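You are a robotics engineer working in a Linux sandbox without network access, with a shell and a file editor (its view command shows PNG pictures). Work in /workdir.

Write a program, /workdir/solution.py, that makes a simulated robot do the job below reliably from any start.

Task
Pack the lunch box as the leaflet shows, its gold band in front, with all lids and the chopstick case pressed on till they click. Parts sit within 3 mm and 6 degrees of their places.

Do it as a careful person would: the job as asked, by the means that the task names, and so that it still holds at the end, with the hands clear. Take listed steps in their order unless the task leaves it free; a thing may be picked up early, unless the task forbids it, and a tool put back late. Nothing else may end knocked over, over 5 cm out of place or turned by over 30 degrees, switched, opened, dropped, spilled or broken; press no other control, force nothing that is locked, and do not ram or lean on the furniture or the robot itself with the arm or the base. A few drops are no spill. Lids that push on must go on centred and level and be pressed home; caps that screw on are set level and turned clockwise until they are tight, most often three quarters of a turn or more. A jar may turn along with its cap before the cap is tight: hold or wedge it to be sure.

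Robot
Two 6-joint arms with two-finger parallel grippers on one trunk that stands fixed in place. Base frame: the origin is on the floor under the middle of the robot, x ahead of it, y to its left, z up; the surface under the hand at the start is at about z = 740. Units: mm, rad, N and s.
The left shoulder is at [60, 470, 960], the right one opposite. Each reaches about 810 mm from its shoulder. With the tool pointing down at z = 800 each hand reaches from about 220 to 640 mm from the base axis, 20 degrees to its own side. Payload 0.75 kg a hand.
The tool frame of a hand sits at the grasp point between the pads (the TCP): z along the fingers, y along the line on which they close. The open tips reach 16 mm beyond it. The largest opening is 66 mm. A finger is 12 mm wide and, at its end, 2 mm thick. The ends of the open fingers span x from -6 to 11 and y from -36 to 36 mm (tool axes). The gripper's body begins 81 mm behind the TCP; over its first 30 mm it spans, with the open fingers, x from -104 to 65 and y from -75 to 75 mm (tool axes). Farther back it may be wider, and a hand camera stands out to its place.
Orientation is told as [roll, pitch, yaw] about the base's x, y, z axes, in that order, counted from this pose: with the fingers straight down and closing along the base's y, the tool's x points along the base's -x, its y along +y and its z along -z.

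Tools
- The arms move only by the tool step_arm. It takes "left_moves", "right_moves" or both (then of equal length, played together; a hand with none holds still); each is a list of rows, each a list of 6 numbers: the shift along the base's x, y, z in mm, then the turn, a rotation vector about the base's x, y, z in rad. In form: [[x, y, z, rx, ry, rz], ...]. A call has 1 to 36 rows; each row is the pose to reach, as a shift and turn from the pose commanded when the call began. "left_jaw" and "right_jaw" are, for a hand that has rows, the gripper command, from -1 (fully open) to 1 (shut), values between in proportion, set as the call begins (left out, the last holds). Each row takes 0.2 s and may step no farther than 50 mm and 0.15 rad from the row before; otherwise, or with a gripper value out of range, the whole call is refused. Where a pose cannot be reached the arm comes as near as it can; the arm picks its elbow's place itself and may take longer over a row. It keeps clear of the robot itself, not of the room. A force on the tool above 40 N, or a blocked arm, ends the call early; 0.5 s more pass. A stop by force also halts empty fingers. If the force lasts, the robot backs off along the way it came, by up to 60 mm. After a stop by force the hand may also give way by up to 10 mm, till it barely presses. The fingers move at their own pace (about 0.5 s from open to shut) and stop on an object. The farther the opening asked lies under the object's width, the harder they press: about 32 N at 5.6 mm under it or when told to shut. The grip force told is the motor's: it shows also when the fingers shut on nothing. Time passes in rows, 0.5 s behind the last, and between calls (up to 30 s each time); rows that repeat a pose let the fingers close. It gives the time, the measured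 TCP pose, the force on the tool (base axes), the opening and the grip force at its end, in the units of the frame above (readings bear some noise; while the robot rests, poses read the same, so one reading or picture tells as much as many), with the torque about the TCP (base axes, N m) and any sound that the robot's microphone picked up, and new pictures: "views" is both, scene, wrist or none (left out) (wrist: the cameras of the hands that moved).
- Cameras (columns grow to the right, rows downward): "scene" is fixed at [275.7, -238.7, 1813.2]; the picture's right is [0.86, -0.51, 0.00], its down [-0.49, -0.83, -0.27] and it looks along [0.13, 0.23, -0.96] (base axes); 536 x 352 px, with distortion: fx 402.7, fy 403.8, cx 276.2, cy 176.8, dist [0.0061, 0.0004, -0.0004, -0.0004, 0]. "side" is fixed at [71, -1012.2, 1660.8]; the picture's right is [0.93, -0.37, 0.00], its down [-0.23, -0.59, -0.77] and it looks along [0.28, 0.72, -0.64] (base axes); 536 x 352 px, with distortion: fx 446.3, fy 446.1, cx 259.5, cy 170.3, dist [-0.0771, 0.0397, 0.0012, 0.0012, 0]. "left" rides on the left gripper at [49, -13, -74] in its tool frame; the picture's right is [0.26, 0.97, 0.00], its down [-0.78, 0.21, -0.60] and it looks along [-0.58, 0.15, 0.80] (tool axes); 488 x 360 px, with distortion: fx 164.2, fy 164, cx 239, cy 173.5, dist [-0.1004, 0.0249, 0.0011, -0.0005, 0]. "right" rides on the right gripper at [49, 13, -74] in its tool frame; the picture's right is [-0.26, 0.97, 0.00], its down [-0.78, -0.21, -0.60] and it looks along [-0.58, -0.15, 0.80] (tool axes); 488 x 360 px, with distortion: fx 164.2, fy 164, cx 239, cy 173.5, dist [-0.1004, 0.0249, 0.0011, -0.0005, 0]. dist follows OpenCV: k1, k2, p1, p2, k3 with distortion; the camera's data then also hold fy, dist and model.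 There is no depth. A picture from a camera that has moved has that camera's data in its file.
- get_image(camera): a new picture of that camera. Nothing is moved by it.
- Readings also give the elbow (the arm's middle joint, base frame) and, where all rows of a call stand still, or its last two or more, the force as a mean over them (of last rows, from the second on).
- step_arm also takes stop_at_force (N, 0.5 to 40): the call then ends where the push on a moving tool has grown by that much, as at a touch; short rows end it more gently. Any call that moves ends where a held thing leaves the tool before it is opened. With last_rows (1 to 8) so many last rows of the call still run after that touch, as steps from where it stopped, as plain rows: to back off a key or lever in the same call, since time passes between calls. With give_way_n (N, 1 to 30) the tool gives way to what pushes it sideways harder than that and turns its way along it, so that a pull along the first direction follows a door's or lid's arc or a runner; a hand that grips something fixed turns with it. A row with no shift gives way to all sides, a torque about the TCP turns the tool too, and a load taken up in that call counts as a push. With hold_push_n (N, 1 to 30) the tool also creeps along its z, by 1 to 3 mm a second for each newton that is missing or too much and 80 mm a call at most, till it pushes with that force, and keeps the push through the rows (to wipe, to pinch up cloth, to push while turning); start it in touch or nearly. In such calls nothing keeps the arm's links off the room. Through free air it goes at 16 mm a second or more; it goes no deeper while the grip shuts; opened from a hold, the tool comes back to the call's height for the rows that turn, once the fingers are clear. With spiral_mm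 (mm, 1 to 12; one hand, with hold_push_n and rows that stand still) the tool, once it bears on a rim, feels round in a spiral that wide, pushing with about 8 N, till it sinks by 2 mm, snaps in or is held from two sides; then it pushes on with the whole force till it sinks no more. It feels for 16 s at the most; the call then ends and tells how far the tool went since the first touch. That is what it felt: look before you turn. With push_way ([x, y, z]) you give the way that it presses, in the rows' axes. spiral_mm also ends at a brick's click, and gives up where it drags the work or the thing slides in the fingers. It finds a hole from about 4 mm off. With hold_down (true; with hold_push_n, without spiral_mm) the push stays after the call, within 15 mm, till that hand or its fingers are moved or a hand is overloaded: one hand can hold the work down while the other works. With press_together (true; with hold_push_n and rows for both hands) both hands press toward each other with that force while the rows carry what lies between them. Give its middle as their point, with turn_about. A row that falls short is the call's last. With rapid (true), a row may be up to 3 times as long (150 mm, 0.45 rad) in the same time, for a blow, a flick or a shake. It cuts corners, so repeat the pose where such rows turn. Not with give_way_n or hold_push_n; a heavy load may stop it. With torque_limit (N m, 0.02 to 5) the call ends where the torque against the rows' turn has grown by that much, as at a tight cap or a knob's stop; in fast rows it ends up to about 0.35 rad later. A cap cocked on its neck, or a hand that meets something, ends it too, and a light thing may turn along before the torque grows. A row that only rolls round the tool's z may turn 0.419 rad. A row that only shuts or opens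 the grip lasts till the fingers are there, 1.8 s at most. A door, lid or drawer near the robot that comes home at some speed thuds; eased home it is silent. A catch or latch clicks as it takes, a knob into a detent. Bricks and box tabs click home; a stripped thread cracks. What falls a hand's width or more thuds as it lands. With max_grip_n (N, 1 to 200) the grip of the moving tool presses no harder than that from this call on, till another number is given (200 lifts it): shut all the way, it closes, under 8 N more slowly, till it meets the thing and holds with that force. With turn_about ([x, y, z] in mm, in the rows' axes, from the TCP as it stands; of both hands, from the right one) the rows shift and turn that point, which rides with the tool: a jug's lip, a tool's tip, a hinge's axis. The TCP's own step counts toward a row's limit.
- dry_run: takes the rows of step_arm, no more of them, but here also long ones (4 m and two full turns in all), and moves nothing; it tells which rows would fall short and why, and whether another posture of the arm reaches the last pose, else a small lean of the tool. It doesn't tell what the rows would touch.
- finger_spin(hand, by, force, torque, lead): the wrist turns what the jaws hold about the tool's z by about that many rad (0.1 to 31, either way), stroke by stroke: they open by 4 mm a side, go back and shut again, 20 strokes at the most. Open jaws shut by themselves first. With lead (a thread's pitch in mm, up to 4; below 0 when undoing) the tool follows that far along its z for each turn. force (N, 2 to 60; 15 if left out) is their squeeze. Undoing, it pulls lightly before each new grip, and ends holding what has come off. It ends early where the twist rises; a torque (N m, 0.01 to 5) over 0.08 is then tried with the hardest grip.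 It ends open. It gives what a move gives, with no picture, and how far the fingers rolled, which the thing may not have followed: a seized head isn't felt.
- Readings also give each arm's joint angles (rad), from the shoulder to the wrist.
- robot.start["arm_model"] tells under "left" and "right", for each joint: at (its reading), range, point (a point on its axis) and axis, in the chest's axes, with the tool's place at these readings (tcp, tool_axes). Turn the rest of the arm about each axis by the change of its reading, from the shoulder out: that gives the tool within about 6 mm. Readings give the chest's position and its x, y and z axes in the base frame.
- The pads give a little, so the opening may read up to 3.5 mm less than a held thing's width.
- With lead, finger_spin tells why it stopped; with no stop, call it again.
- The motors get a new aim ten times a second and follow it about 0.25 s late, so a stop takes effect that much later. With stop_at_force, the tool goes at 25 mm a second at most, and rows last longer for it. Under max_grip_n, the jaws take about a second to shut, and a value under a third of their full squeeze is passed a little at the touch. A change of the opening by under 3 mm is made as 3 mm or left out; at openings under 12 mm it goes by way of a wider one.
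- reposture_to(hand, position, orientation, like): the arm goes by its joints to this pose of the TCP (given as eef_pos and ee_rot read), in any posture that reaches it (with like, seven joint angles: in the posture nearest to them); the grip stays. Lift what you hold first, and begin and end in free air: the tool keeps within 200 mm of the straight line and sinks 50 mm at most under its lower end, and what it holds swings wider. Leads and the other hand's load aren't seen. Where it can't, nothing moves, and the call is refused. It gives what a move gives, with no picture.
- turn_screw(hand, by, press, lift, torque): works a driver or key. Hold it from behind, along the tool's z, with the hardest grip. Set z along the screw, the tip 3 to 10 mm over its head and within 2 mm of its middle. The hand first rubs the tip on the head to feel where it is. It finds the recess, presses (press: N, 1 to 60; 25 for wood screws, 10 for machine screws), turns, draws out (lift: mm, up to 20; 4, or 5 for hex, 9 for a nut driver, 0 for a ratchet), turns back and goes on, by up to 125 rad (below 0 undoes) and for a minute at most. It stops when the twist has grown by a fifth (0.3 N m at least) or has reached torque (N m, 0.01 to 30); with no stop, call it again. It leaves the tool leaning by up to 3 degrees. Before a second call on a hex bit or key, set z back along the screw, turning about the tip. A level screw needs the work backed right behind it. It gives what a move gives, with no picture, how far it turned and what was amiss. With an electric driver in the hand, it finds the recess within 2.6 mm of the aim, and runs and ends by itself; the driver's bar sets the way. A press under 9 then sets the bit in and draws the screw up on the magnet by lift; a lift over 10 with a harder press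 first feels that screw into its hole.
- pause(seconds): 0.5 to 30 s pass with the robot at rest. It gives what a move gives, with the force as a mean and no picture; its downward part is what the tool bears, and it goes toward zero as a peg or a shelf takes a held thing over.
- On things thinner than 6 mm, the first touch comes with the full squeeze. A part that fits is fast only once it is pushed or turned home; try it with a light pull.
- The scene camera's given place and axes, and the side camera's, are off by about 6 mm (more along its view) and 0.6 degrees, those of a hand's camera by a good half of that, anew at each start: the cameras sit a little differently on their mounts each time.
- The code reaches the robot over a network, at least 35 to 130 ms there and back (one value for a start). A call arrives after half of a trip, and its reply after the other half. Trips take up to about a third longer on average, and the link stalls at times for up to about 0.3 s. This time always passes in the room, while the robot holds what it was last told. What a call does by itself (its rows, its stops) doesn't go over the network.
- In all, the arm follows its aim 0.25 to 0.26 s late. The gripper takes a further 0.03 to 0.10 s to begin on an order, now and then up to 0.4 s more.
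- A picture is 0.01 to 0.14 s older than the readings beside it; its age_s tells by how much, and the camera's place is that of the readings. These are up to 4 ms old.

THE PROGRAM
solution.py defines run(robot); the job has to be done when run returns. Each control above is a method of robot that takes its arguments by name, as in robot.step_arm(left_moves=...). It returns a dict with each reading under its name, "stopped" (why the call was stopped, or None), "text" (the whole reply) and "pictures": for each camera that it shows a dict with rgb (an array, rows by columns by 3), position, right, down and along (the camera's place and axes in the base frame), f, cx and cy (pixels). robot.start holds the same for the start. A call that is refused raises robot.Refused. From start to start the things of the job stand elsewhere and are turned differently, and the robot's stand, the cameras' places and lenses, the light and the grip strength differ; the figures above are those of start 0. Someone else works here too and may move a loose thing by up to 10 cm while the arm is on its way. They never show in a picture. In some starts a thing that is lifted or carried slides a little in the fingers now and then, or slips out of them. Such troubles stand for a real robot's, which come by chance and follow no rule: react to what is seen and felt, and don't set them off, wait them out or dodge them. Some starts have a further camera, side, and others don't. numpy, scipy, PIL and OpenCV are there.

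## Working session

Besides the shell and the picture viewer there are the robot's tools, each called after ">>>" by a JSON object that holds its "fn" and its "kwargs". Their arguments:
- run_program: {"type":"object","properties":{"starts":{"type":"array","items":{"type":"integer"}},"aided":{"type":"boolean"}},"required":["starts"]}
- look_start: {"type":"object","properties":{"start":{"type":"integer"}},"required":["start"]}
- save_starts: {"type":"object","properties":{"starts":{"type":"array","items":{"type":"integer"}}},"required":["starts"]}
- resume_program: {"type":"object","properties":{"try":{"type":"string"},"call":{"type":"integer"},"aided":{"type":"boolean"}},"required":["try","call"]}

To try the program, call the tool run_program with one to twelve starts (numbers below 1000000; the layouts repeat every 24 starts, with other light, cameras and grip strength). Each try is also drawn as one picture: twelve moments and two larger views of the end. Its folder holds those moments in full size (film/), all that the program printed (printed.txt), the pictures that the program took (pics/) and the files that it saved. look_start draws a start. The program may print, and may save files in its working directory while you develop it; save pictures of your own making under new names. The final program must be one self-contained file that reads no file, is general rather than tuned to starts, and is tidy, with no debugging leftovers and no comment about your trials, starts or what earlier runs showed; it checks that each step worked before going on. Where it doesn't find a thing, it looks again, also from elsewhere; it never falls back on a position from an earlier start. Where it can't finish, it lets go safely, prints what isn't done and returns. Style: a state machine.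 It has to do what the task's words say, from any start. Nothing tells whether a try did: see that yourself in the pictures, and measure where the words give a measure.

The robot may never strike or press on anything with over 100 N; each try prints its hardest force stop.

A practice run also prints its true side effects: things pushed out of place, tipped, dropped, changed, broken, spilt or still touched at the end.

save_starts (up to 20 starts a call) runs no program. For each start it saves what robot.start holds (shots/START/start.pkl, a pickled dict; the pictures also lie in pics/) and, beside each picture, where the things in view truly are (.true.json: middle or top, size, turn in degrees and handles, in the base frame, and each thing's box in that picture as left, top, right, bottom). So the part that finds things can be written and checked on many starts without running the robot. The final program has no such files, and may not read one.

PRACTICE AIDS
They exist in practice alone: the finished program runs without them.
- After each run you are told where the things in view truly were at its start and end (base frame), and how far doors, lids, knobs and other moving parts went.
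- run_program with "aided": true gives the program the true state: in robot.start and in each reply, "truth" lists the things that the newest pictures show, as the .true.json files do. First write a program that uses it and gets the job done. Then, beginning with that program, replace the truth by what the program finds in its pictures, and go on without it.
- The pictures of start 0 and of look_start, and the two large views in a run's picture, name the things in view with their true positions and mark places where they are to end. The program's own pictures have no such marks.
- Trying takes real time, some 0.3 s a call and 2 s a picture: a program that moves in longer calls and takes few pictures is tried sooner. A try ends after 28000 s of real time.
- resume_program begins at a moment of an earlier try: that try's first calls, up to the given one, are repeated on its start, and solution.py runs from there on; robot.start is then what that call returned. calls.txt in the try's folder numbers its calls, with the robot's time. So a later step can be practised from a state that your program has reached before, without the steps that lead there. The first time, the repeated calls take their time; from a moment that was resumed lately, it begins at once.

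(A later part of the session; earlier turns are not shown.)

```bash
cd /workdir; cat src/c_view.py src/d_box.py
```

```text
# ---------------------------------------------------------------- pictures

# A finger's outline as the camera sees it, and corners of its hull; y counts from the pad.
FINGER_OUTLINE = np.array([[-24.1, 5.85, -45.0], [-2.2, -0.1, 16.0], [7.9, 0.1, 16.0], [15.2, 17.55, -22.0]])
FINGER_HULLS = (np.vstack([FINGER_OUTLINE, [[-27, 6, -58], [-27, 26, -58], [0, 7, -75]]]),
                np.array([[15, 3, -22], [15, 17.5, -22], [24, 23, -40], [32, 27, -54], [32, 6, -54], [24, 27, -72],
                          [-14, 6, -75], [-27, 26, -58]]))


def camera_pose(picture):
    axes = np.array([picture["right"], picture["down"], picture["along"]], float).T
    return np.array(picture["position"], float), Rotation.from_matrix(axes).as_matrix()


def sample(image, pixels):
    return map_coordinates(image, [pixels[..., 1], pixels[..., 0]], order=1, mode="nearest")


class View:
    """A hand camera's picture with the arm's readings, so that it follows each new calibration."""

    def __init__(self, picture, arm):
        self.arm, self.q, self.width = arm, arm.q, arm.width
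        self.rgb = np.asarray(picture["rgb"], np.float32)
        self.focal = np.array([picture["f"], picture.get("fy", picture["f"])])
        self.centre = np.array([picture["cx"], picture["cy"]]) - 0.5
        self.distortion = np.array(picture.get("dist", np.zeros(5)), float)
        self.features = {}
        self.update()

    def update(self):
        self.tool = self.arm.pose_at(self.q)
        self.camera = compose(self.tool, self.arm.mount)
        self.hidden = np.zeros(self.rgb.shape[:2], np.float32)
        for side, hull in itertools.product((1, -1), FINGER_HULLS):
            self.hide(apply(self.tool, (hull + [0, self.width / 2, 0]) * [1, side, 1]), self.hidden)
        self.hidden[-40:] = 1

    def hide(self, corners, mask, margin=3):
        """Mark in a mask the part of the picture that a convex body with these corners covers."""
        local = (corners - self.camera[0]) @ self.camera[1]
        hull = cv2.convexHull((local[:, :2] / np.maximum(local[:, 2:], 2.0)).astype(np.float32))[:, 0]
        rim = (hull[:, None] + np.linspace(0, 1, 40)[:, None] * (np.roll(hull, -1, 0) - hull)[:, None]).reshape(-1, 2)
        polygon = self.pixels(np.c_[rim, np.ones(len(rim))]).round().astype(np.int32)
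        cv2.fillPoly(mask, [polygon], 1.0)
        cv2.polylines(mask, [polygon], True, 1.0, 2 * margin)

    def project(self, points):
        return self.pixels((points - self.camera[0]) @ self.camera[1])

    def pixels(self, local):
        depth = np.maximum(local[..., 2], np.hypot(local[..., 0], local[..., 1]) / 2.6 + 1e-6)
        x, y = local[..., 0] / depth, local[..., 1] / depth
        k1, k2, p1, p2, k3 = self.distortion
        r2 = x * x + y * y
        gain = 1 + r2 * (k1 + r2 * (k2 + r2 * k3))
        return np.stack([x * gain + 2 * p1 * x * y + p2 * (r2 + 2 * x * x),
                         y * gain + p1 * (r2 + 2 * y * y) + 2 * p2 * x * y], -1) * self.focal + self.centre

    def shows(self, pixels, hidden=None):
        height, width = self.hidden.shape
        inside = (pixels > 1).all(-1) & (pixels[..., 0] < width - 2) & (pixels[..., 1] < height - 2)
        return inside & (sample(self.hidden if hidden is None else hidden, pixels) == 0)

    def darkness(self):
        return -cv2.GaussianBlur(self.rgb.mean(2), (0, 0), 0.6) / 120

    def colours(self):
        """Red, green and blue, with the table at about one in each."""
        if "colours" not in self.features:
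            rgb = cv2.GaussianBlur(self.rgb, (0, 0), 0.6) / self.arm.tint
            pale = (np.ptp(rgb, axis=2) < 0.15 * rgb.mean(2)) & (self.hidden == 0)
            level = np.clip(np.percentile(np.r_[rgb[pale].mean(1), 150.0], 80), 130.0, 220.0)
            self.features["colours"] = np.moveaxis(rgb / level, 2, 0).astype(np.float32)
        return self.features["colours"]

    def hues(self):
        """Logarithms of red over green and of blue over green."""
        red, green, blue = self.colours() + 0.025
        return np.log(red / green), np.log(blue / green)


def polyline(corners, outward, spacing=5.0, trim=2.0):
    """Points along straight edges, with their directions and a way out of the body for each."""
    rows = []
    for (a, b), out in zip(corners, outward):
        a, b = np.array(a, float), np.array(b, float)
        size = length(b - a)
        for t in np.linspace(trim, size - trim, max(2, int(size / spacing))):
            rows.append([a + (b - a) * t / size, (b - a) / size, out])
    return np.array(rows, float).reshape(-1, 3, 3)


def block_outline(low, high, eye, feet=True, spacing=5.0):
    """The silhouette of a block between two corners, seen from eye; without feet, its top edges alone."""
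    low, high = np.array(low, float), np.array(high, float)
    edges, outward = [], []
    for axis, (s, t) in itertools.product(range(3), itertools.product((-1, 1), repeat=2)):
        u, v = (axis + 1) % 3, (axis + 2) % 3
        out = np.zeros(3)
        out[u], out[v] = s, t
        a, b = np.where(out > 0, high, low), np.where(out < 0, low, high)
        if (s * (eye[u] - a[u]) > 0) != (t * (eye[v] - a[v]) > 0) and (feet or out[2] > 0):
            edges.append((a, b))
            outward.append(out)
    return polyline(edges, outward, spacing)


def hull_outline(corners, eye, spacing=2.5):
    """The silhouette of a convex body with these corners, seen from eye."""
    middle = corners.mean(0)
    along = (middle - eye) / length(middle - eye)
    right = np.cross(along, np.eye(3)[abs(along).argmin()])
    rays = corners - eye
    flat = rays @ np.array([right, np.cross(along, right)]).T / (rays @ along)[:, None]
    starts = corners[cv2.convexHull(flat.astype(np.float32), returnPoints=False)[:, 0]]
    edges = np.roll(starts, -1, 0) - starts
    sizes = np.linalg.norm(np.cross(edges, along), axis=1)
    ends = np.cumsum(sizes)
    ticks = np.arange(spacing / 2, ends[-1], spacing)
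    which = np.searchsorted(ends, ticks)
    points = starts[which] + edges[which] * (1 - (ends[which] - ticks) / sizes[which])[:, None]
    return np.stack([points, edges[which] / sizes[which, None], (points - middle) / 10], 1)


def lathe(*profile):
    """Corners of a body of revolution, from (radius, height) pairs."""
    angles = np.linspace(0, 2 * np.pi, 60, endpoint=False)
    return np.array([[radius * np.cos(a), radius * np.sin(a), height] for radius, height in profile for a in angles])


def block(size, foot=0.0):
    """Corners of a block that stands on its frame's origin, or on a foot of this height."""
    return np.array(list(itertools.product((-size[0] / 2, size[0] / 2), (-size[1] / 2, size[1] / 2), (foot, size[2]))))


@dataclass
class Fit:
    pose: tuple
    information: np.ndarray     # about a step of the pose
    support: float              # share of the outline in view that lies on an edge
    count: int                  # points that do


@dataclass
class Sight:
    """Edges of a body to be looked for in a view."""
    view: View
    image: np.ndarray           # falls across them on the way out of the body
    outline: callable           # the eye's place -> their points, in the body's axes
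    hidden: np.ndarray = None   # where not to look, if not just behind the fingers
    ridge: bool = False         # the image peaks on them instead

    def find(self, pose, reach, least):
        """For each point of the outline, the nearby place where the image shows such an edge most clearly."""
        view, outline = self.view, self.outline(apply(inverse(pose), self.view.camera[0]))
        points = apply(pose, outline[:, 0])
        pixels = view.project(points)
        along = view.project(points + 0.5 * outline[:, 1] @ pose[1].T) - pixels
        normals = along[:, ::-1] * [1, -1] / (np.linalg.norm(along, axis=1, keepdims=True) + 1e-9)
        out = view.project(points + 0.5 * outline[:, 2] @ pose[1].T) - pixels
        normals *= np.sign((out * normals).sum(1))[:, None]
        steps = np.arange(-reach - 1, reach + 1.01, 0.5)
        probes = pixels[:, None] + steps[:, None] * normals[:, None]
        profile, shown = sample(self.image, probes), view.shows(probes, self.hidden)
        fall = (profile[:, 1:-1] if self.ridge else profile[:, :-2] - profile[:, 2:]) * (shown[:, :-2] & shown[:, 2:])
        best = np.clip((fall * (1 - 0.4 * abs(steps[1:-1]) / reach)).argmax(1), 1, fall.shape[1] - 2)
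        before, peak, after = (fall[np.arange(len(best)), best + k] for k in (-1, 0, 1))
        shift = steps[1:-1][best] + np.clip(0.25 * (before - after) / np.minimum(before - 2 * peak + after, -1e-6), -.5, .5)
        found = (peak > least) & (before > 0) & (after > 0)
        targets = pixels + shift[:, None] * normals
        return view, outline[found, 0], normals[found], targets[found], int(shown[:, len(steps) // 2].sum())


def fit_outline(sights, pose, spread, reaches=(8, 4, 2.5), least=0.08, roughness=0.4, pivot=(0, 0, 0)):
    """Move a body's pose till its outline lies on the edges in these sights.

    spread is how far the given pose may be off at the pivot, along and about its own axes.  reaches are the
    widths searched, in pixels; roughness is how far true edges stray.
    """
    axes = np.kron(np.eye(2), pose[1])
    axes[3:, :3] = np.cross(pose[1], pivot)
    guess, prior = pose, axes / np.square(spread) @ axes.T
    information, errors, shown = np.zeros((6, 6)), np.zeros(0), 0
    for reach in reaches:
        edges = [sight.find(pose, reach, least) for sight in sights]
        shown = sum(edge[4] for edge in edges)

        def misses(trial):
            return np.concatenate([((view.project(apply(trial, points)) - targets) * normals).sum(1)
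                                   for view, points, normals, targets, _ in edges])
        errors = misses(pose)
        slope = np.array([(misses(nudged(pose, 1e-4 * e)) - errors) / 1e-4 for e in np.eye(6)]).T
        for width in np.geomspace(reach, max(roughness, reach / 6), 6):
            weights = 1 / (1 + (errors / (2 * width)) ** 2) ** 2 / (2 * max(roughness, width / 3)) ** 2
            information = slope.T @ (slope * weights[:, None])
            pull = slope.T @ (weights * errors) + prior @ difference(pose, guess)
            pose = nudged(pose, -np.linalg.solve(information + prior, pull))
            errors = misses(pose)
    count = int((abs(errors) < 2 * roughness).sum())
    return Fit(pose, information, count / max(shown, 1), count)


def finger_outline(width):
    edges, outward = [], []
    for side in (1, -1):
        corners = (FINGER_OUTLINE + [0, width / 2, 0]) * [1, side, 1]
        edges += zip(corners[:-1], corners[1:])
        outward += [[-1, -side, 0], [0, -side, 1], [1, side, 1]]
    return polyline(edges, outward, spacing=2.5)


def fit_mount(views):
    """How the camera sits on the hand, from the open fingers against the brightest of many backgrounds."""
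    view = views[0]
    image = np.percentile([v.darkness() for v in views], 15, axis=0).astype(np.float32)
    sight = Sight(view, image, lambda eye: finger_outline(view.width), hidden=np.zeros_like(image))
    fit = fit_outline([sight], view.tool, [4] * 3 + [0.003] * 3, (20, 12, 6, 3, 2), least=0.04, roughness=0.25)
    if fit.support < 0.5:
        raise Failed("the fingers are not seen by their camera")
    return compose(inverse(fit.pose), view.camera)


def grid_points(low, high, cell, height):
    """Points of a level grid: rows along x, columns along y."""
    x, y = np.meshgrid(np.arange(low[0], high[0], cell), np.arange(low[1], high[1], cell), indexing="ij")
    return np.stack([x, y, np.full_like(x, height, float)], -1)


def mosaic(views, feature, points, steepest=0.95):
    """A feature's mean at these points over the views that show them from steeply enough above, and where any does."""
    total, weights = np.zeros(points.shape[:2], np.float32), np.zeros(points.shape[:2], np.float32)
    for view in views:
        pixels = view.project(points).astype(np.float32)
        rays = points - view.camera[0]
        distance = np.linalg.norm(rays, axis=-1)
        weight = (view.shows(pixels) & (-rays[..., 2] > np.cos(steepest) * distance)) * (-rays[..., 2] / distance) ** 4
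        total += weight * cv2.remap(feature(view), pixels[..., 0], pixels[..., 1], cv2.INTER_LINEAR)
        weights += weight
    return total / (weights + 1e-9), weights > 0


def search(views, feature, size, height, low, high, round_shape=False, known=(), gap=5.0, cell=3.0, steepest=0.95):
    """Level places where a rectangle or disc of this size is high in a feature and its surround low.

    known lists (middle, radius) of discs to leave out.  Gives (contrast, pose) pairs, the best first.
    """
    points = grid_points(low, high, cell, height)
    values, shown = mosaic(views, feature, points, steepest)
    for middle, radius in known:
        shown &= np.linalg.norm((points - middle)[..., :2], axis=-1) > radius
    values, shown = values * shown, shown.astype(np.float32)
    border = 8.0 + 0.06 * min(size)
    half = int((np.hypot(*size) / 2 + gap + border) / cell) + 1
    offsets = np.stack(np.meshgrid(*[np.arange(-half, half + 1) * cell] * 2, indexing="ij"), -1)
    turns = [0.0] if round_shape else np.arange(0, np.pi, np.pi / (18 if size[0] < 3 * size[1] else 45))
    scores = []
    for yaw in turns:
        local = abs(offsets @ rot_z(yaw)[:2, :2])
        beyond = np.linalg.norm(local, axis=-1) - size[0] / 2 if round_shape else (local - np.array(size) / 2).max(-1)
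        means, enough = [], True
        for zone, least in ((beyond <= -min(gap, min(size) / 8), 0.55), ((beyond > gap) & (beyond < gap + border), 0.45)):
            kernel = (zone / zone.sum()).astype(np.float32)
            share = cv2.filter2D(shown, -1, kernel, borderType=cv2.BORDER_CONSTANT)
            means.append(cv2.filter2D(values, -1, kernel, borderType=cv2.BORDER_CONSTANT) / (share + 0.05))
            enough = enough & (share > least)
        scores.append(np.where(enough, means[0] - means[1], -1.0))
    best, which = np.max(scores, 0), np.argmax(scores, 0)
    found = []
    while best.max() > 0.1 and len(found) < 8:
        spot = np.unravel_index(best.argmax(), best.shape)
        pose = points[spot], rot_z(turns[which[spot]])
        found.append((float(best[spot]), pose))
        best[(abs((points - pose[0]) @ pose[1])[..., :2] < np.array(size) / 2 + 22).all(-1)] = -1
    return found
# ---------------------------------------------------------------- the box, and calibration against it

BOX = np.array([228.0, 173.0, 54.0])                # its frame: on the table, x to the right, the band at -y
FILLET = 1.5                                        # radius of its edges
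BLEED = 0.0023                                      # angle by which bright things spill over dark ones
WALL = 4.0                                          # thickness of its walls and floor
WORK_LOW, WORK_HIGH = np.array([130.0, -640.0]), np.array([820.0, 520.0])
GAZE = np.array([-0.15, 0.0, 1.0])                  # tool axes: toward the middle of what the fingers leave free


def box_outline(eye):
    """The rounded rim where it borders on what lies behind, but for the stretch over the gold band."""
    outline = block_outline(BOX * [-0.5, -0.5, 0], BOX * [0.5, 0.5, 1], eye, feet=False)
    if abs(eye[1]) > BOX[1] / 2 - 15:
        outline = outline[(outline[:, 2, 1] * eye[1] <= 0) | (abs(outline[:, 0, 0]) > 68)]
    points, along, out = np.moveaxis(outline, 1, 0)
    normals = np.cross(along, points - eye)
    normals /= np.linalg.norm(normals, axis=1, keepdims=True) * np.sign((normals * out).sum(1, keepdims=True))
    outline[:, 0] += FILLET * (normals - out) - BLEED * np.linalg.norm(points - eye, axis=1, keepdims=True) * normals
    return outline


def blackness(view):
    grey = -view.darkness()
    return np.clip((np.percentile(grey[view.hidden == 0], 80) * 0.62 - grey) / 0.25, 0, 1).astype(np.float32)


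def search_box(view, low=WORK_LOW + [100, 150], high=WORK_HIGH):
    found = search([view], blackness, BOX[:2], TABLE + BOX[2] / 2, low, high, gap=22.0, cell=5.0, steepest=1.1)
    if found and found[0][0] > 0.45:
        return flat_pose(*found[0][1][0][:2], TABLE, yaw_of(found[0][1]))
    return None


def fit_box(view, pose, spread, reaches=(8, 4, 2.5)):
    """Fit the rim wherever something bright lies beside it."""
    black = blackness(view)
    if reaches[0] > 8:
        pose = fit_outline([Sight(view, cv2.GaussianBlur(black, (0, 0), 1), box_outline)], pose, spread, reaches[:-2],
                           roughness=1.0).pose
        reaches = reaches[-2:]
    hidden = np.maximum(view.hidden, cv2.erode(black, np.ones((7, 7))) > 0)
    return fit_outline([Sight(view, view.darkness(), box_outline, hidden)], pose, spread, reaches, roughness=0.3)


def aimed(arm, eye, target, yaw):
    """The tool pose that puts the camera at eye and has it gaze at target, the camera's side toward yaw."""
    tool = hand_turn(yaw)
    gaze, wanted = tool @ GAZE / length(GAZE), (target - eye) / length(target - eye)
    axis = np.cross(gaze, wanted)
    tool = turn(axis / (length(axis) + 1e-9) * np.arccos(np.clip(gaze @ wanted, -1, 1))) @ tool
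    return eye - tool @ arm.mount[0], tool


def view_pose(arm, target, height, back=0.0, aside=0.0, roll=0.0):
    """A pose for looking at target from this height over the table, shifted along the arm till it is in reach."""
    toward = np.r_[arm.shoulder[:2] - target[:2], 0.0]
    toward /= length(toward)
    for extra in sorted(np.arange(-150.0, 500.0, 10.0), key=abs):
        eye = np.r_[target[:2], TABLE + height] + (back + extra) * toward + aside * np.cross(UP, toward)
        pose = aimed(arm, eye, target, np.arctan2(toward[1], toward[0]) + roll)
        if arm.margin(pose) > 10:
            return pose
    return rest_pose(arm)


def calibrate(arms, mounts, sightings, box):
    """Fit the arms' joint offsets, their cameras' mounts and the box's place to (view, fit) pairs of the box."""
    terms = []
    for view, fit in sightings:
        slack = view.arm.jacobian(view.q, apply(inverse(view.tool), fit.pose[0])) * [1, 1, 1, 2.5, 1.5, 2.5] * 1e-3
        weight = fit.information @ np.linalg.inv(np.eye(6) + slack @ slack.T @ fit.information)
        values, vectors = np.linalg.eigh((weight + weight.T) / 2)
        terms.append((view.arm, view.q, compose(inverse(view.camera), fit.pose),
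                      (vectors * np.sqrt(np.maximum(values, 0))).T))
    spread = np.array([5, 5, 4, 0.003, 0.003, 0.012,                # the shoulder's pose
                       0, 0.008, 0.01, 0.06, 0.06, 0.06,            # the joints' offsets
                       0.4, 0.3, 0.5, 0.003, 0.003, 0.002])         # the camera's mount, about the fingertips

    def install(x):
        for arm, mount, part in zip(arms, mounts, x[:-3].reshape(len(arms), -1) * spread):
            arm.base = nudged((arm.shoulder, np.eye(3)), part[:6])
            arm.offset = part[6:12]
            arm.mount = compose(nudged((TIP, np.eye(3)), part[12:]), (mount[0] - TIP, mount[1]))
        return nudged(box, np.array([x[-3], x[-2], 0, 0, 0, x[-1] / 100]))

    def misses(x):
        place = install(x)
        errors = [root @ difference(compose(compose(arm.pose_at(q), arm.mount), seen), place)
                  for arm, q, seen, root in terms]
        return np.concatenate([e / (1 + e @ e / 12) ** 0.35 for e in errors] + [x[:-3]])

    return install(least_squares(misses, np.zeros(len(arms) * len(spread) + 3), x_scale="jac", max_nfev=25).x)


def rest_pose(arm):
    return np.array([270.0, 400.0 * arm.sign, 1010.0]), hand_turn(np.pi)


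def travel(arm, pose, height=900.0, pace=40.0):
    """Go to a pose with the tool at least at this height on the way, round what is out of reach."""
    here = arm.pose
    start, end = (raised(p, max(height - p[0][2], 0.0)) for p in (here, pose))
    stops = [start, end]
    if min(arm.margin(arm.pose_at(q)) for q in arm.line(start, end, pace)) < 0:
        hub = np.array([330.0, 250.0 * arm.sign, max(height, 900.0)])
        stops[1:1] = [(hub, start[1]), (hub, end[1])]
    arm.move(*stops, pose, pace=pace)


def find_box(arms):
    """Where the box roughly is, by the cameras of hands that are not yet calibrated."""
    for y, x in itertools.product((0.0, -150.0, 150.0), (520.0, 400.0)):
        for arm in arms:
            travel(arm, view_pose(arm, np.array([x, y, TABLE]), 420.0, back=220.0))
            box = search_box(arm.look())
            travel(arm, rest_pose(arm))
            if box is not None:
                return box
    raise Failed("the lunch box is not found")


def aligned(pose, like):
    """The box's pose, turned end for end if that makes it agree with another."""
    return compose(pose, flat_pose(0, 0, 0, np.pi)) if pose[1][:, 0] @ like[1][:, 0] < 0 else pose


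def tint_of(views):
    """The camera's colour cast, from the bright and pale things that it shows."""
    rgb = np.concatenate([view.rgb[view.hidden == 0][::7] for view in views])
    grey = rgb.mean(1)
    chosen = (grey > 110) & (rgb.max(1) < 245) & (np.ptp(rgb, axis=1) < 0.3 * grey) & (rgb[:, 1] < rgb[:, ::2].mean(1) * 1.07)
    return np.median(rgb[chosen] / grey[chosen, None], 0)


def calibrate_arms(arms):
    """Look at the box from all round with each hand, and calibrate.  Gives the box's pose and the views."""
    box = find_box(arms)
    sightings = []
    for arm in arms:
        views = []
        for height, back, aside, roll in ((390, 60, 0, 0.0), (330, 40, 70, 0.9), (300, 0, 0, 1.7), (370, 0, -50, 2.5),
                                          (330, 230, -60, 0.7), (400, 280, 60, -0.6), (270, 80, -40, -0.2),
                                          (340, 40, -80, -1.0), (290, 0, 20, -1.7), (380, 60, 50, -2.5)):
            travel(arm, view_pose(arm, box[0] + 40 * UP, height, back, aside, roll))
            views.append(arm.look())
        travel(arm, rest_pose(arm))
        arm.tint = tint_of(views)
        sightings += views
    return solve_calibration(arms, sightings, box), sightings


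def solve_calibration(arms, views, box):
    """Calibrate from these views of the box, leaving out those whose rim does not fit."""
    fingers = [fit_mount([view for view in views if view.arm is arm]) for arm in arms]
    for stage in range(3):
        if stage == 0:
            for arm, mount in zip(arms, fingers):
                arm.mount = mount
        sightings = []
        for view in views:
            view.update()
            if stage == 0:
                guess = search_box(view, box[0][:2] - 260, box[0][:2] + 260)
                if guess is None:
                    continue
                fit = fit_box(view, aligned(guess, box), [15, 15, 8, 0.06, 0.06, 0.1], (16, 10, 6, 4, 2.5))
            else:
                fit = fit_box(view, box, [5, 5, 4, 0.02, 0.02, 0.02])
            if fit.support > 0.75 and fit.count > 40:
                sightings.append((view, fit))
        if any(sum(view.arm is arm for view, _ in sightings) < 4 for arm in arms):
            raise Failed("the arms cannot be calibrated on the box")
        box = calibrate(arms, fingers, sightings, box)
    for view in views:
        view.update()
    for arm in arms:
        arm.level(box[0], 0.0)
    return box
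```

```bash
cd /workdir; cat src/e_parts.py src/f_scene.py
```

```text
# ---------------------------------------------------------------- the parts, and how they look

def ramp(values, start, end):
    return np.clip((values - start) / (end - start), 0, 1).astype(np.float32)


def is_red(view):
    return ramp(view.hues()[0], 0.45, 0.7)


def is_green(view):
    warm, cool = view.hues()
    return ramp(warm, -0.2, -0.4) * ramp(cool, -0.3, -0.5)


def is_yellow(view):
    warm, cool = view.hues()
    return ramp(cool, -0.45, -0.65) * ramp(warm, 0.55, 0.4) * ramp(warm, -0.2, -0.05)


def is_brown(view):
    return ramp(view.hues()[0], 0.35, 0.55) * ramp(view.colours()[0], 1.0, 0.75)


def is_kimchi(view):
    return ramp(view.hues()[0], 0.22, 0.42) * ramp(view.colours()[0], 0.55, 0.85)


def is_white(view):
    return ramp(view.colours().min(0), 0.7, 1.05)


def is_black(view):
    return ramp(view.colours().max(0), 0.62, 0.42)


def redness(view):
    red, green, _ = view.colours()
    return red - 1.2 * green


def greenness(view):
    red, green, blue = view.colours()
    return 2 * green - red - blue


def yellowness(view):
    red, green, blue = view.colours()
    return (red + green) / 2 - blue


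def brownness(view):
    red, _, blue = view.colours()
    return red - 1.3 * blue


def whiteness(view):
    return view.colours().min(0)


def rim_light(view):
    grey = whiteness(view)
    return 2 * cv2.morphologyEx(grey, cv2.MORPH_TOPHAT, cv2.getStructuringElement(cv2.MORPH_ELLIPSE, (5, 5)))


@dataclass(eq=False)
class Kind:
    """A sort of part.  Its frame lies in the middle of its underside, x along its length."""
    name: str
    size: tuple
    colour: callable            # view -> 1 where the picture has its colour, else 0
    patch: tuple                # length, width and height of the level patch that has this colour
    edges: callable             # view -> image that falls across its outline
    corners: np.ndarray         # of the convex body whose silhouette is that outline
    roughness: float            # pixels by which its true outline strays
    pinch: tuple                # width and height at which the pads hold it
    squeeze: float              # N
    proud: float = 0.0          # how far it stands above its seat before it clicks

    @property
    def round(self):
        return self.size[0] == self.size[1]

    @property
    def edible(self):
        return self in (CROQUETTE, CHICKEN, RICE)

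    @property
    def slots(self):
        return self in (LONG_DIVIDER, SHORT_DIVIDER)

    @property
    def snaps(self):
        return self in (CUP_LID, BOX_LID, CASE)

    def outline(self, eye):
        outline = hull_outline(self.corners, eye)
        if self is BOX_LID:
            return outline[(abs(outline[:, 0, 1]) > 11) | (outline[:, 0, 2] < 20)]
        return outline[outline[:, 0, 2] > 9.9] if self is CUP_LID else outline


LONG_DIVIDER = Kind("long divider", (218, 4, 46), is_red, (218, 14, 32),
                    redness, block((218, 4, 46), 10), 0.4, (4, 35), 200)
SHORT_DIVIDER = Kind("short divider", (163, 4, 46), is_red, (163, 14, 32),
                     redness, block((163, 4, 46), 10), 0.4, (4, 35), 200)
CROQUETTE = Kind("croquette", (44, 44, 26), is_yellow, (44, 44, 14),
                 yellowness, lathe((16, 1), (21.1, 6), (22.7, 13), (21.1, 20), (16, 25)), 0.8, (42, 13.5), 3.5)
CHICKEN = Kind("chicken bite", (41, 41, 32), is_brown, (41, 41, 16),
               brownness, lathe((15.5, 1), (20, 7), (22, 16), (20, 25), (15.5, 31)), 1.5, (39, 15.5), 3.5)
RICE = Kind("rice roll", (44, 44, 23), is_white, (42, 42, 23),
            whiteness, lathe((20.7, 23)), 0.4, (43, 18), 3)
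CUP = Kind("kimchi cup", (41, 41, 28), is_kimchi, (31, 31, 22),
           rim_light, lathe((19.9, 28)), 0.5, (40, 21), 5)
CUP_LID = Kind("cup lid", (47, 47, 10), is_green, (47, 47, 7),
               greenness, lathe((23.4, 0), (23.4, 10)), 0.4, (47, 7), 7, 1.5)
BOX_LID = Kind("box lid", (236, 181, 35), is_black, (70, 28, 24),
               View.darkness, block((70, 28, 35), 12), 0.4, (28, 22), 200, 2.0)
CASE = Kind("chopstick case", (190, 18, 18), is_yellow, (190, 18, 12),
            yellowness, block((190, 18, 18), 18), 0.4, (18, 14), 200, 5.0)
CASE_SEAT = 28.0                # height of the clip's floor over the lid's underside


@dataclass(eq=False)
class Part:
    kind: Kind
    place: tuple                # where the leaflet has it, in the frame of its base
    base: object = None         # the part that it is pressed onto, if that is not the box
    pose: tuple = None          # where it was last seen
    skin: np.ndarray = None     # the pattern on a food's top
    clicked: bool = False
    packed: bool = False
    flaw: str = None            # what was still amiss when it was left as it is
    tries: int = 0


def leaflet():
    """The parts in the order of the leaflet's steps."""
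    floor, back, front, inner, outer = 4.0, 42.25, -42.25, 30.5, 81.5
    places = [(LONG_DIVIDER, 0, 0, floor, 0), (SHORT_DIVIDER, 0, 0, floor, np.pi / 2),
              (CROQUETTE, -inner, back, floor, 0), (CROQUETTE, -outer, back, floor, 0),
              (CHICKEN, outer, back, floor, 0), (CHICKEN, inner, back, floor, 0),
              (RICE, -inner, front, floor, 0), (RICE, -outer, front, floor, 0),
              (CUP, inner, front, floor, 0), (CUP, outer, front, floor, 0)]
    parts = [Part(kind, flat_pose(*place)) for kind, *place in places]
    parts += [Part(CUP_LID, flat_pose(0, 0, 22.0), cup) for cup in parts[-2:]] + [Part(BOX_LID, flat_pose(0, 0, 46.0))]
    return parts + [Part(CASE, flat_pose(0, 0, CASE_SEAT), parts[-1])]


def fit_edges(kind, views, pose, spread, reaches, neighbours, pivot=(0, 0, 0)):
    """Fit a part's outline where these neighbours do not blur it."""
    sights = [Sight(view, kind.edges(view), kind.outline, view.hidden.copy(), kind is CUP) for view in views]
    for sight, other in itertools.product(sights, neighbours):
        sight.view.hide(apply(other.pose, other.kind.corners), sight.hidden, margin=1)
    reaches = [max(reach, 3 * kind.roughness) for reach in reaches]
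    return fit_outline(sights, pose, spread, reaches, 0.06, kind.roughness, pivot)


def fit_part(kind, views, pose, spread, reaches=(8, 4, 2.5), neighbours=()):
    """Fit a part that stands; spread is how far the pose may be off across, in height, in tilt and in yaw.

    A divider may always lean in its slot, and the outline of a round part tells neither tilt nor yaw.
    """
    across, height, tilt, yaw = spread
    turns = [1e-3, 1e-3, 1e-4] if kind.round else [max(tilt, 0.05 * kind.slots), tilt, yaw]
    return fit_edges(kind, views, pose, [across, across, height] + turns, reaches, neighbours)


def fit_held(kind, view, pose, pads, neighbours):
    """Fit a part that is held at this point of it.  One with flat sides can only slide and pivot between the pads."""
    fits, whole = [], replace(kind, corners=block(kind.size) * [1, 0.82, 1]) if kind.slots else kind
    for slide, pivot, reaches in ((1.5, 0.04, (12, 7, 4, 2.5)), (5.0, 0.2, (24, 16, 10, 6, 4, 2.5))):
        spread = [3.0, 3.0, slide, 1e-3, 1e-3, 1e-4] if kind.round else [slide, 0.3, slide, 0.003, pivot, 0.002]
        fits.append(fit_edges(whole, [view], pose, spread, reaches, neighbours, pads))
    say('  fits', [(round(f.support, 2), f.count) for f in fits]) #dbg
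    return fits[1] if fits[1].support > fits[0].support + 0.12 and not kind.edible else fits[0]


def upright(kind, pose, height):
    """The level pose, with its underside at this height, that has a part's grip where a leaning pose has it."""
    return flat_pose(*apply(pose, kind.pinch[1] * UP)[:2], height, yaw_of(pose))


def skin_of(kind, view, pose, half=11.9):
    """The fine pattern on a food's top, in a square of the food's frame."""
    points = apply(pose, grid_points((-half, -half), (half + 0.1, half + 0.1), 0.7, kind.size[2] - 1.0))
    pixels = view.project(points).astype(np.float32)
    patch = np.log(cv2.remap(view.rgb, pixels[..., 0], pixels[..., 1], cv2.INTER_CUBIC).clip(0) + 25)
    return cv2.GaussianBlur(patch, (0, 0), 1.0) - cv2.GaussianBlur(patch, (0, 0), 4.0)


def fit_skin(kind, skin, view, pose, across, held):
    """Where a food with this skin lies, at most across from a pose, and how well it matches.

    A held food may hang lower, and is squeezed between the pads.
    """
    closing = pose[1].T @ view.tool[1][:, 1]
    squeeze = 1 - view.width / kind.size[0] if held else 0.0
    spread = np.array([1.5, 2.0] if held else [0.2, 0.1])

    def seen(step, half=11.9):
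        squash = np.eye(3) - (squeeze + step[4] / 20) * np.outer(closing, closing)
        return skin_of(kind, view, compose(pose, (np.r_[step[:2], step[3]], squash @ rot_z(step[2] / 20))), half)

    def misses(step):
        pattern = seen(step)
        return np.r_[14 * (pattern / length(pattern) - skin / length(skin)).ravel(), step[3:] / spread]
    trials = []
    for yaw in np.radians(np.arange(-180, 180, 5)):
        match = cv2.matchTemplate(seen(np.array([0, 0, 20 * yaw, 0, 0]), 11.9 + across), skin, cv2.TM_CCOEFF_NORMED)
        spot = 0.7 * np.array(np.unravel_index(match.argmax(), match.shape)) - across
        trials.append((match.max(), np.r_[rot_z(yaw)[:2, :2] @ spot, 20 * yaw, 0, 0]))
    step = max(trials, key=lambda trial: trial[0])[1]
    for _ in range(10):
        slope = np.array([(misses(step + 0.25 * e) - misses(step - 0.25 * e)) / 0.5 for e in np.eye(5)]).T
        step = step - np.linalg.lstsq(slope, misses(step), rcond=None)[0].clip(-1, 1)
    return compose(pose, flat_pose(step[0], step[1], step[3], step[2] / 20)), 1 - length(misses(step)[:-2] / 14) ** 2 / 2
# ---------------------------------------------------------------- what stands where

TRAY, HOLDER = (215.0, 165.0, 11.0), (226.0, 85.0, 14.0)
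RIBS, CLIP = (13.0, 13.0, 44.0), (70.0, 28.0, 35.0)
LID_TOP = 11.0


def beyond(points, pose, size, is_round=False):
    """How far points lie outside the footprint of a block or cylinder."""
    local = abs((points - pose[0]) @ pose[1])[..., :2]
    return np.linalg.norm(local, axis=-1) - size[0] / 2 if is_round else (local - np.array(size[:2]) / 2).max(-1)


def footprint(pose, size):
    return apply(pose, polyline(*rectangle(size), spacing=8.0, trim=0.0)[:, 0])


def rectangle(size, height=0.0):
    """The edges of a level rectangle, and their ways out."""
    corners = np.array([[1, 1, 0], [-1, 1, 0], [-1, -1, 0], [1, -1, 0]]) * [size[0] / 2, size[1] / 2, 0] + height * UP
    return list(zip(corners, np.roll(corners, -1, 0))), [[0, 1, 0], [-1, 0, 0], [0, -1, 0], [1, 0, 0]]


def banded(box, views):
    """The box's pose, turned end for end if need be so that the gold band is on its -y wall."""
    points = np.array([[x, -BOX[1] / 2, z] for x in range(-40, 41, 10) for z in range(14, 45, 5)], float)

    def gold(pose):
        facing = [view for view in views if apply(inverse(pose), view.camera[0])[1] < -BOX[1] / 2 - 60]
        values = [sample(yellowness(view), view.project(apply(pose, points))).mean() for view in facing
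                  if view.shows(view.project(apply(pose, points))).mean() > 0.7]
        return np.median(values) if values else 0.03
    return max(box, compose(box, flat_pose(0, 0, 0, np.pi)), key=gold)


def table_edge(views):
    """The x of the table's front edge before the robot."""
    points = grid_points((150.0, -300.0), (420.0, 200.0), 3.0, TABLE)
    values, shown = mosaic(views, lambda view: ramp(view.colours()[2], 0.4, 0.75), points)
    profile = np.array([np.percentile(row[seen], 65) if seen.sum() > 10 else 0.0 for row, seen in zip(values, shown)])
    return points[(profile[4:] - profile[:-4]).argmax() + 2, 0, 0]


class Scene:
    """The box, the parts and the things that they lie on."""

    def __init__(self, box, views):
        self.box = banded(box, views)
        self.edge = table_edge(views)
        self.parts = leaflet()
        self.lid = self.of(BOX_LID)[0]
        self.tray = self.holder = None

    def of(self, *kinds):
        return [part for part in self.parts if part.kind in kinds]

    def place_of(self, part):
        """Where a part is to go: on its base as that stands, or with its base once they are joined."""
        if part.base is None:
            return compose(self.box, part.place)
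        return compose(self.place_of(part.base) if part.clicked and part.kind is CUP_LID else part.base.pose, part.place)

    def put(self, part, pose):
        """Note a part's new pose; what it is clicked onto comes along."""
        part.pose = pose
        if part.clicked and part.kind is CUP_LID:
            part.base.pose = compose(pose, inverse(part.place))

    def is_in_box(self, part):
        return part.kind not in (BOX_LID, CASE) and beyond(part.pose[0], self.box, BOX) < 0

    def twins(self, part, pose):
        """The parts of the same small kind that stand near this pose, and could blur a part's outline there."""
        return [other for other in self.of(part.kind) if other is not part and other.pose is not None
                and distance(other.pose, pose) < 120]

    def move_box(self, box):
        for part in self.parts:
            if part.pose is not None and part.pose[0][2] > TABLE + 2 and beyond(part.pose[0], self.box, BOX) < 0:
                part.pose = compose(box, compose(inverse(self.box), part.pose))
        self.box = box

    def slide_tray(self, way):
        """Note that the tray and its foods have gone this far along it, toward the end with the croquettes."""
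        shift = -way * self.tray[1][:, 0]
        self.tray = self.tray[0] + shift, self.tray[1]
        for part in self.of(CROQUETTE, CHICKEN, RICE):
            part.pose = part.pose[0] + shift, part.pose[1]

    def ground(self, part, point):
        """The height at which a part rests here."""
        kind, lid = part.kind, self.lid.pose
        if kind.snaps and (part.base is None or part.base.packed):
            seat = compose(part.base.pose if part.base else self.box, part.place)[0]
            if length((point - seat)[:2]) < 14:
                return seat[2] + kind.proud * (not part.clicked)
        if kind is not BOX_LID and lid is not None and beyond(point, lid, BOX_LID.size) < 0:
            return lid[0][2] + LID_TOP
        if beyond(point, self.box, BOX) < 0:
            return TABLE + (WALL if kind.round or kind.slots else BOX[2])
        if self.tray is None:
            return TABLE + 4.0 * (kind.slots or kind.edible)
        return TABLE + 4.0 * (beyond(point, self.tray, TRAY) < 0 or beyond(point, self.holder, HOLDER) < 0)

    def candidates(self, part, views, low=WORK_LOW, high=WORK_HIGH):
        """Where the views show a part of this one's kind that is none of the others, the clearest first."""
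        kind = part.kind
        others = [other for other in self.parts if other is not part and other.pose is not None
                  and other.kind is not BOX_LID and other is not part.base
                  and not (other.packed and kind in (BOX_LID, CASE))]
        known = [(other.pose[0], kind.patch[0] / 2 + 2) for other in others if other.kind is kind]
        height = kind.patch[2] + (TABLE + 4 if part.pose is None else self.ground(part, part.pose[0]))
        for contrast, pose in search(views, kind.colour, kind.patch[:2], height, low, high, kind.round, known):
            pose = np.r_[pose[0][:2], self.ground(part, pose[0])], pose[1]
            if contrast < 0.35 or any(beyond(pose[0], o.pose, o.kind.size, o.kind.round) < 8 for o in others):
                continue
            nearest = sorted((view for view in views if view.shows(view.project(apply(pose, kind.corners))).mean() > 0.4),
                             key=lambda view: length((view.camera[0] - pose[0]) * [1, 1, 0.5]))[:3]
            if nearest:
                fit = fit_part(kind, nearest, pose, (8.0, 0.3, 1e-3, 0.1), (10, 6, 4, 2.5), self.twins(part, pose))
                say('cand', kind.name, round(contrast, 2), fit.pose[0], round(fit.support, 2), fit.count) #dbg
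                if fit.support > 0.55:
                    yield upright(kind, fit.pose, pose[0][2])

    def find_all(self, views):
        """Find the parts not yet found; tells whether all now are."""
        for part in self.parts:
            if part.pose is None:
                part.pose = next(self.candidates(part, views), None)
        if any(part.pose is None for part in self.parts):
            return False
        self.place_supports()
        return True

    def place_supports(self):
        """The tray and the holder, from what stands in them.  The foods lie square to their tray."""
        long, short = (part.pose for part in self.of(LONG_DIVIDER, SHORT_DIVIDER))
        self.holder = flat_pose(*(long[0] + short[0])[:2] / 2, TABLE, yaw_of(long))
        foods = self.of(CROQUETTE, CHICKEN, RICE)
        centres = np.array([part.pose[0] for part in foods])
        along = centres[4:].mean(0) - centres[:2].mean(0)
        self.tray = flat_pose(*centres.mean(0)[:2], TABLE, np.arctan2(along[1], along[0]))
        for part in foods:
            part.pose = part.pose[0], self.tray[1]

    def solids(self, without=(), walls=True):
        """(pose, size, round) of all that a hand could run into."""
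        solids = [(self.tray, TRAY, False), (self.holder, HOLDER, False)]
        for axis, side in itertools.product((0, 1), (1, -1)) if walls else ():
            size, middle = BOX.copy(), np.zeros(3)
            size[axis], middle[axis] = WALL, side * (BOX[axis] - WALL) / 2
            solids.append((compose(self.box, flat_pose(*middle)), size, False))
            solids.append((compose(self.box, flat_pose(*middle * (1 - 4 / BOX))), RIBS, False))
        for part in self.parts:
            if part is self.lid and part not in without:
                solids += [(part.pose, BOX_LID.size[:2] + (LID_TOP,), False), (part.pose, CLIP, False)]
            elif part not in without:
                solids.append((part.pose, part.kind.size, part.kind.round))
        return solids

    def top(self, without=()):
        return max(pose[0][2] + size[2] for pose, size, _ in self.solids(without))


def clearance(points, solids):
    """The least distance from these points to the table and to the solids that stand on it."""
    least = points[:, 2].min() - TABLE
    for pose, size, is_round in solids:
        low = points[points[:, 2] < pose[0][2] + size[2] + least]
        if len(low):
            least = min(least, np.maximum(beyond(low, pose, size, is_round), low[:, 2] - pose[0][2] - size[2]).min())
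    return least
```

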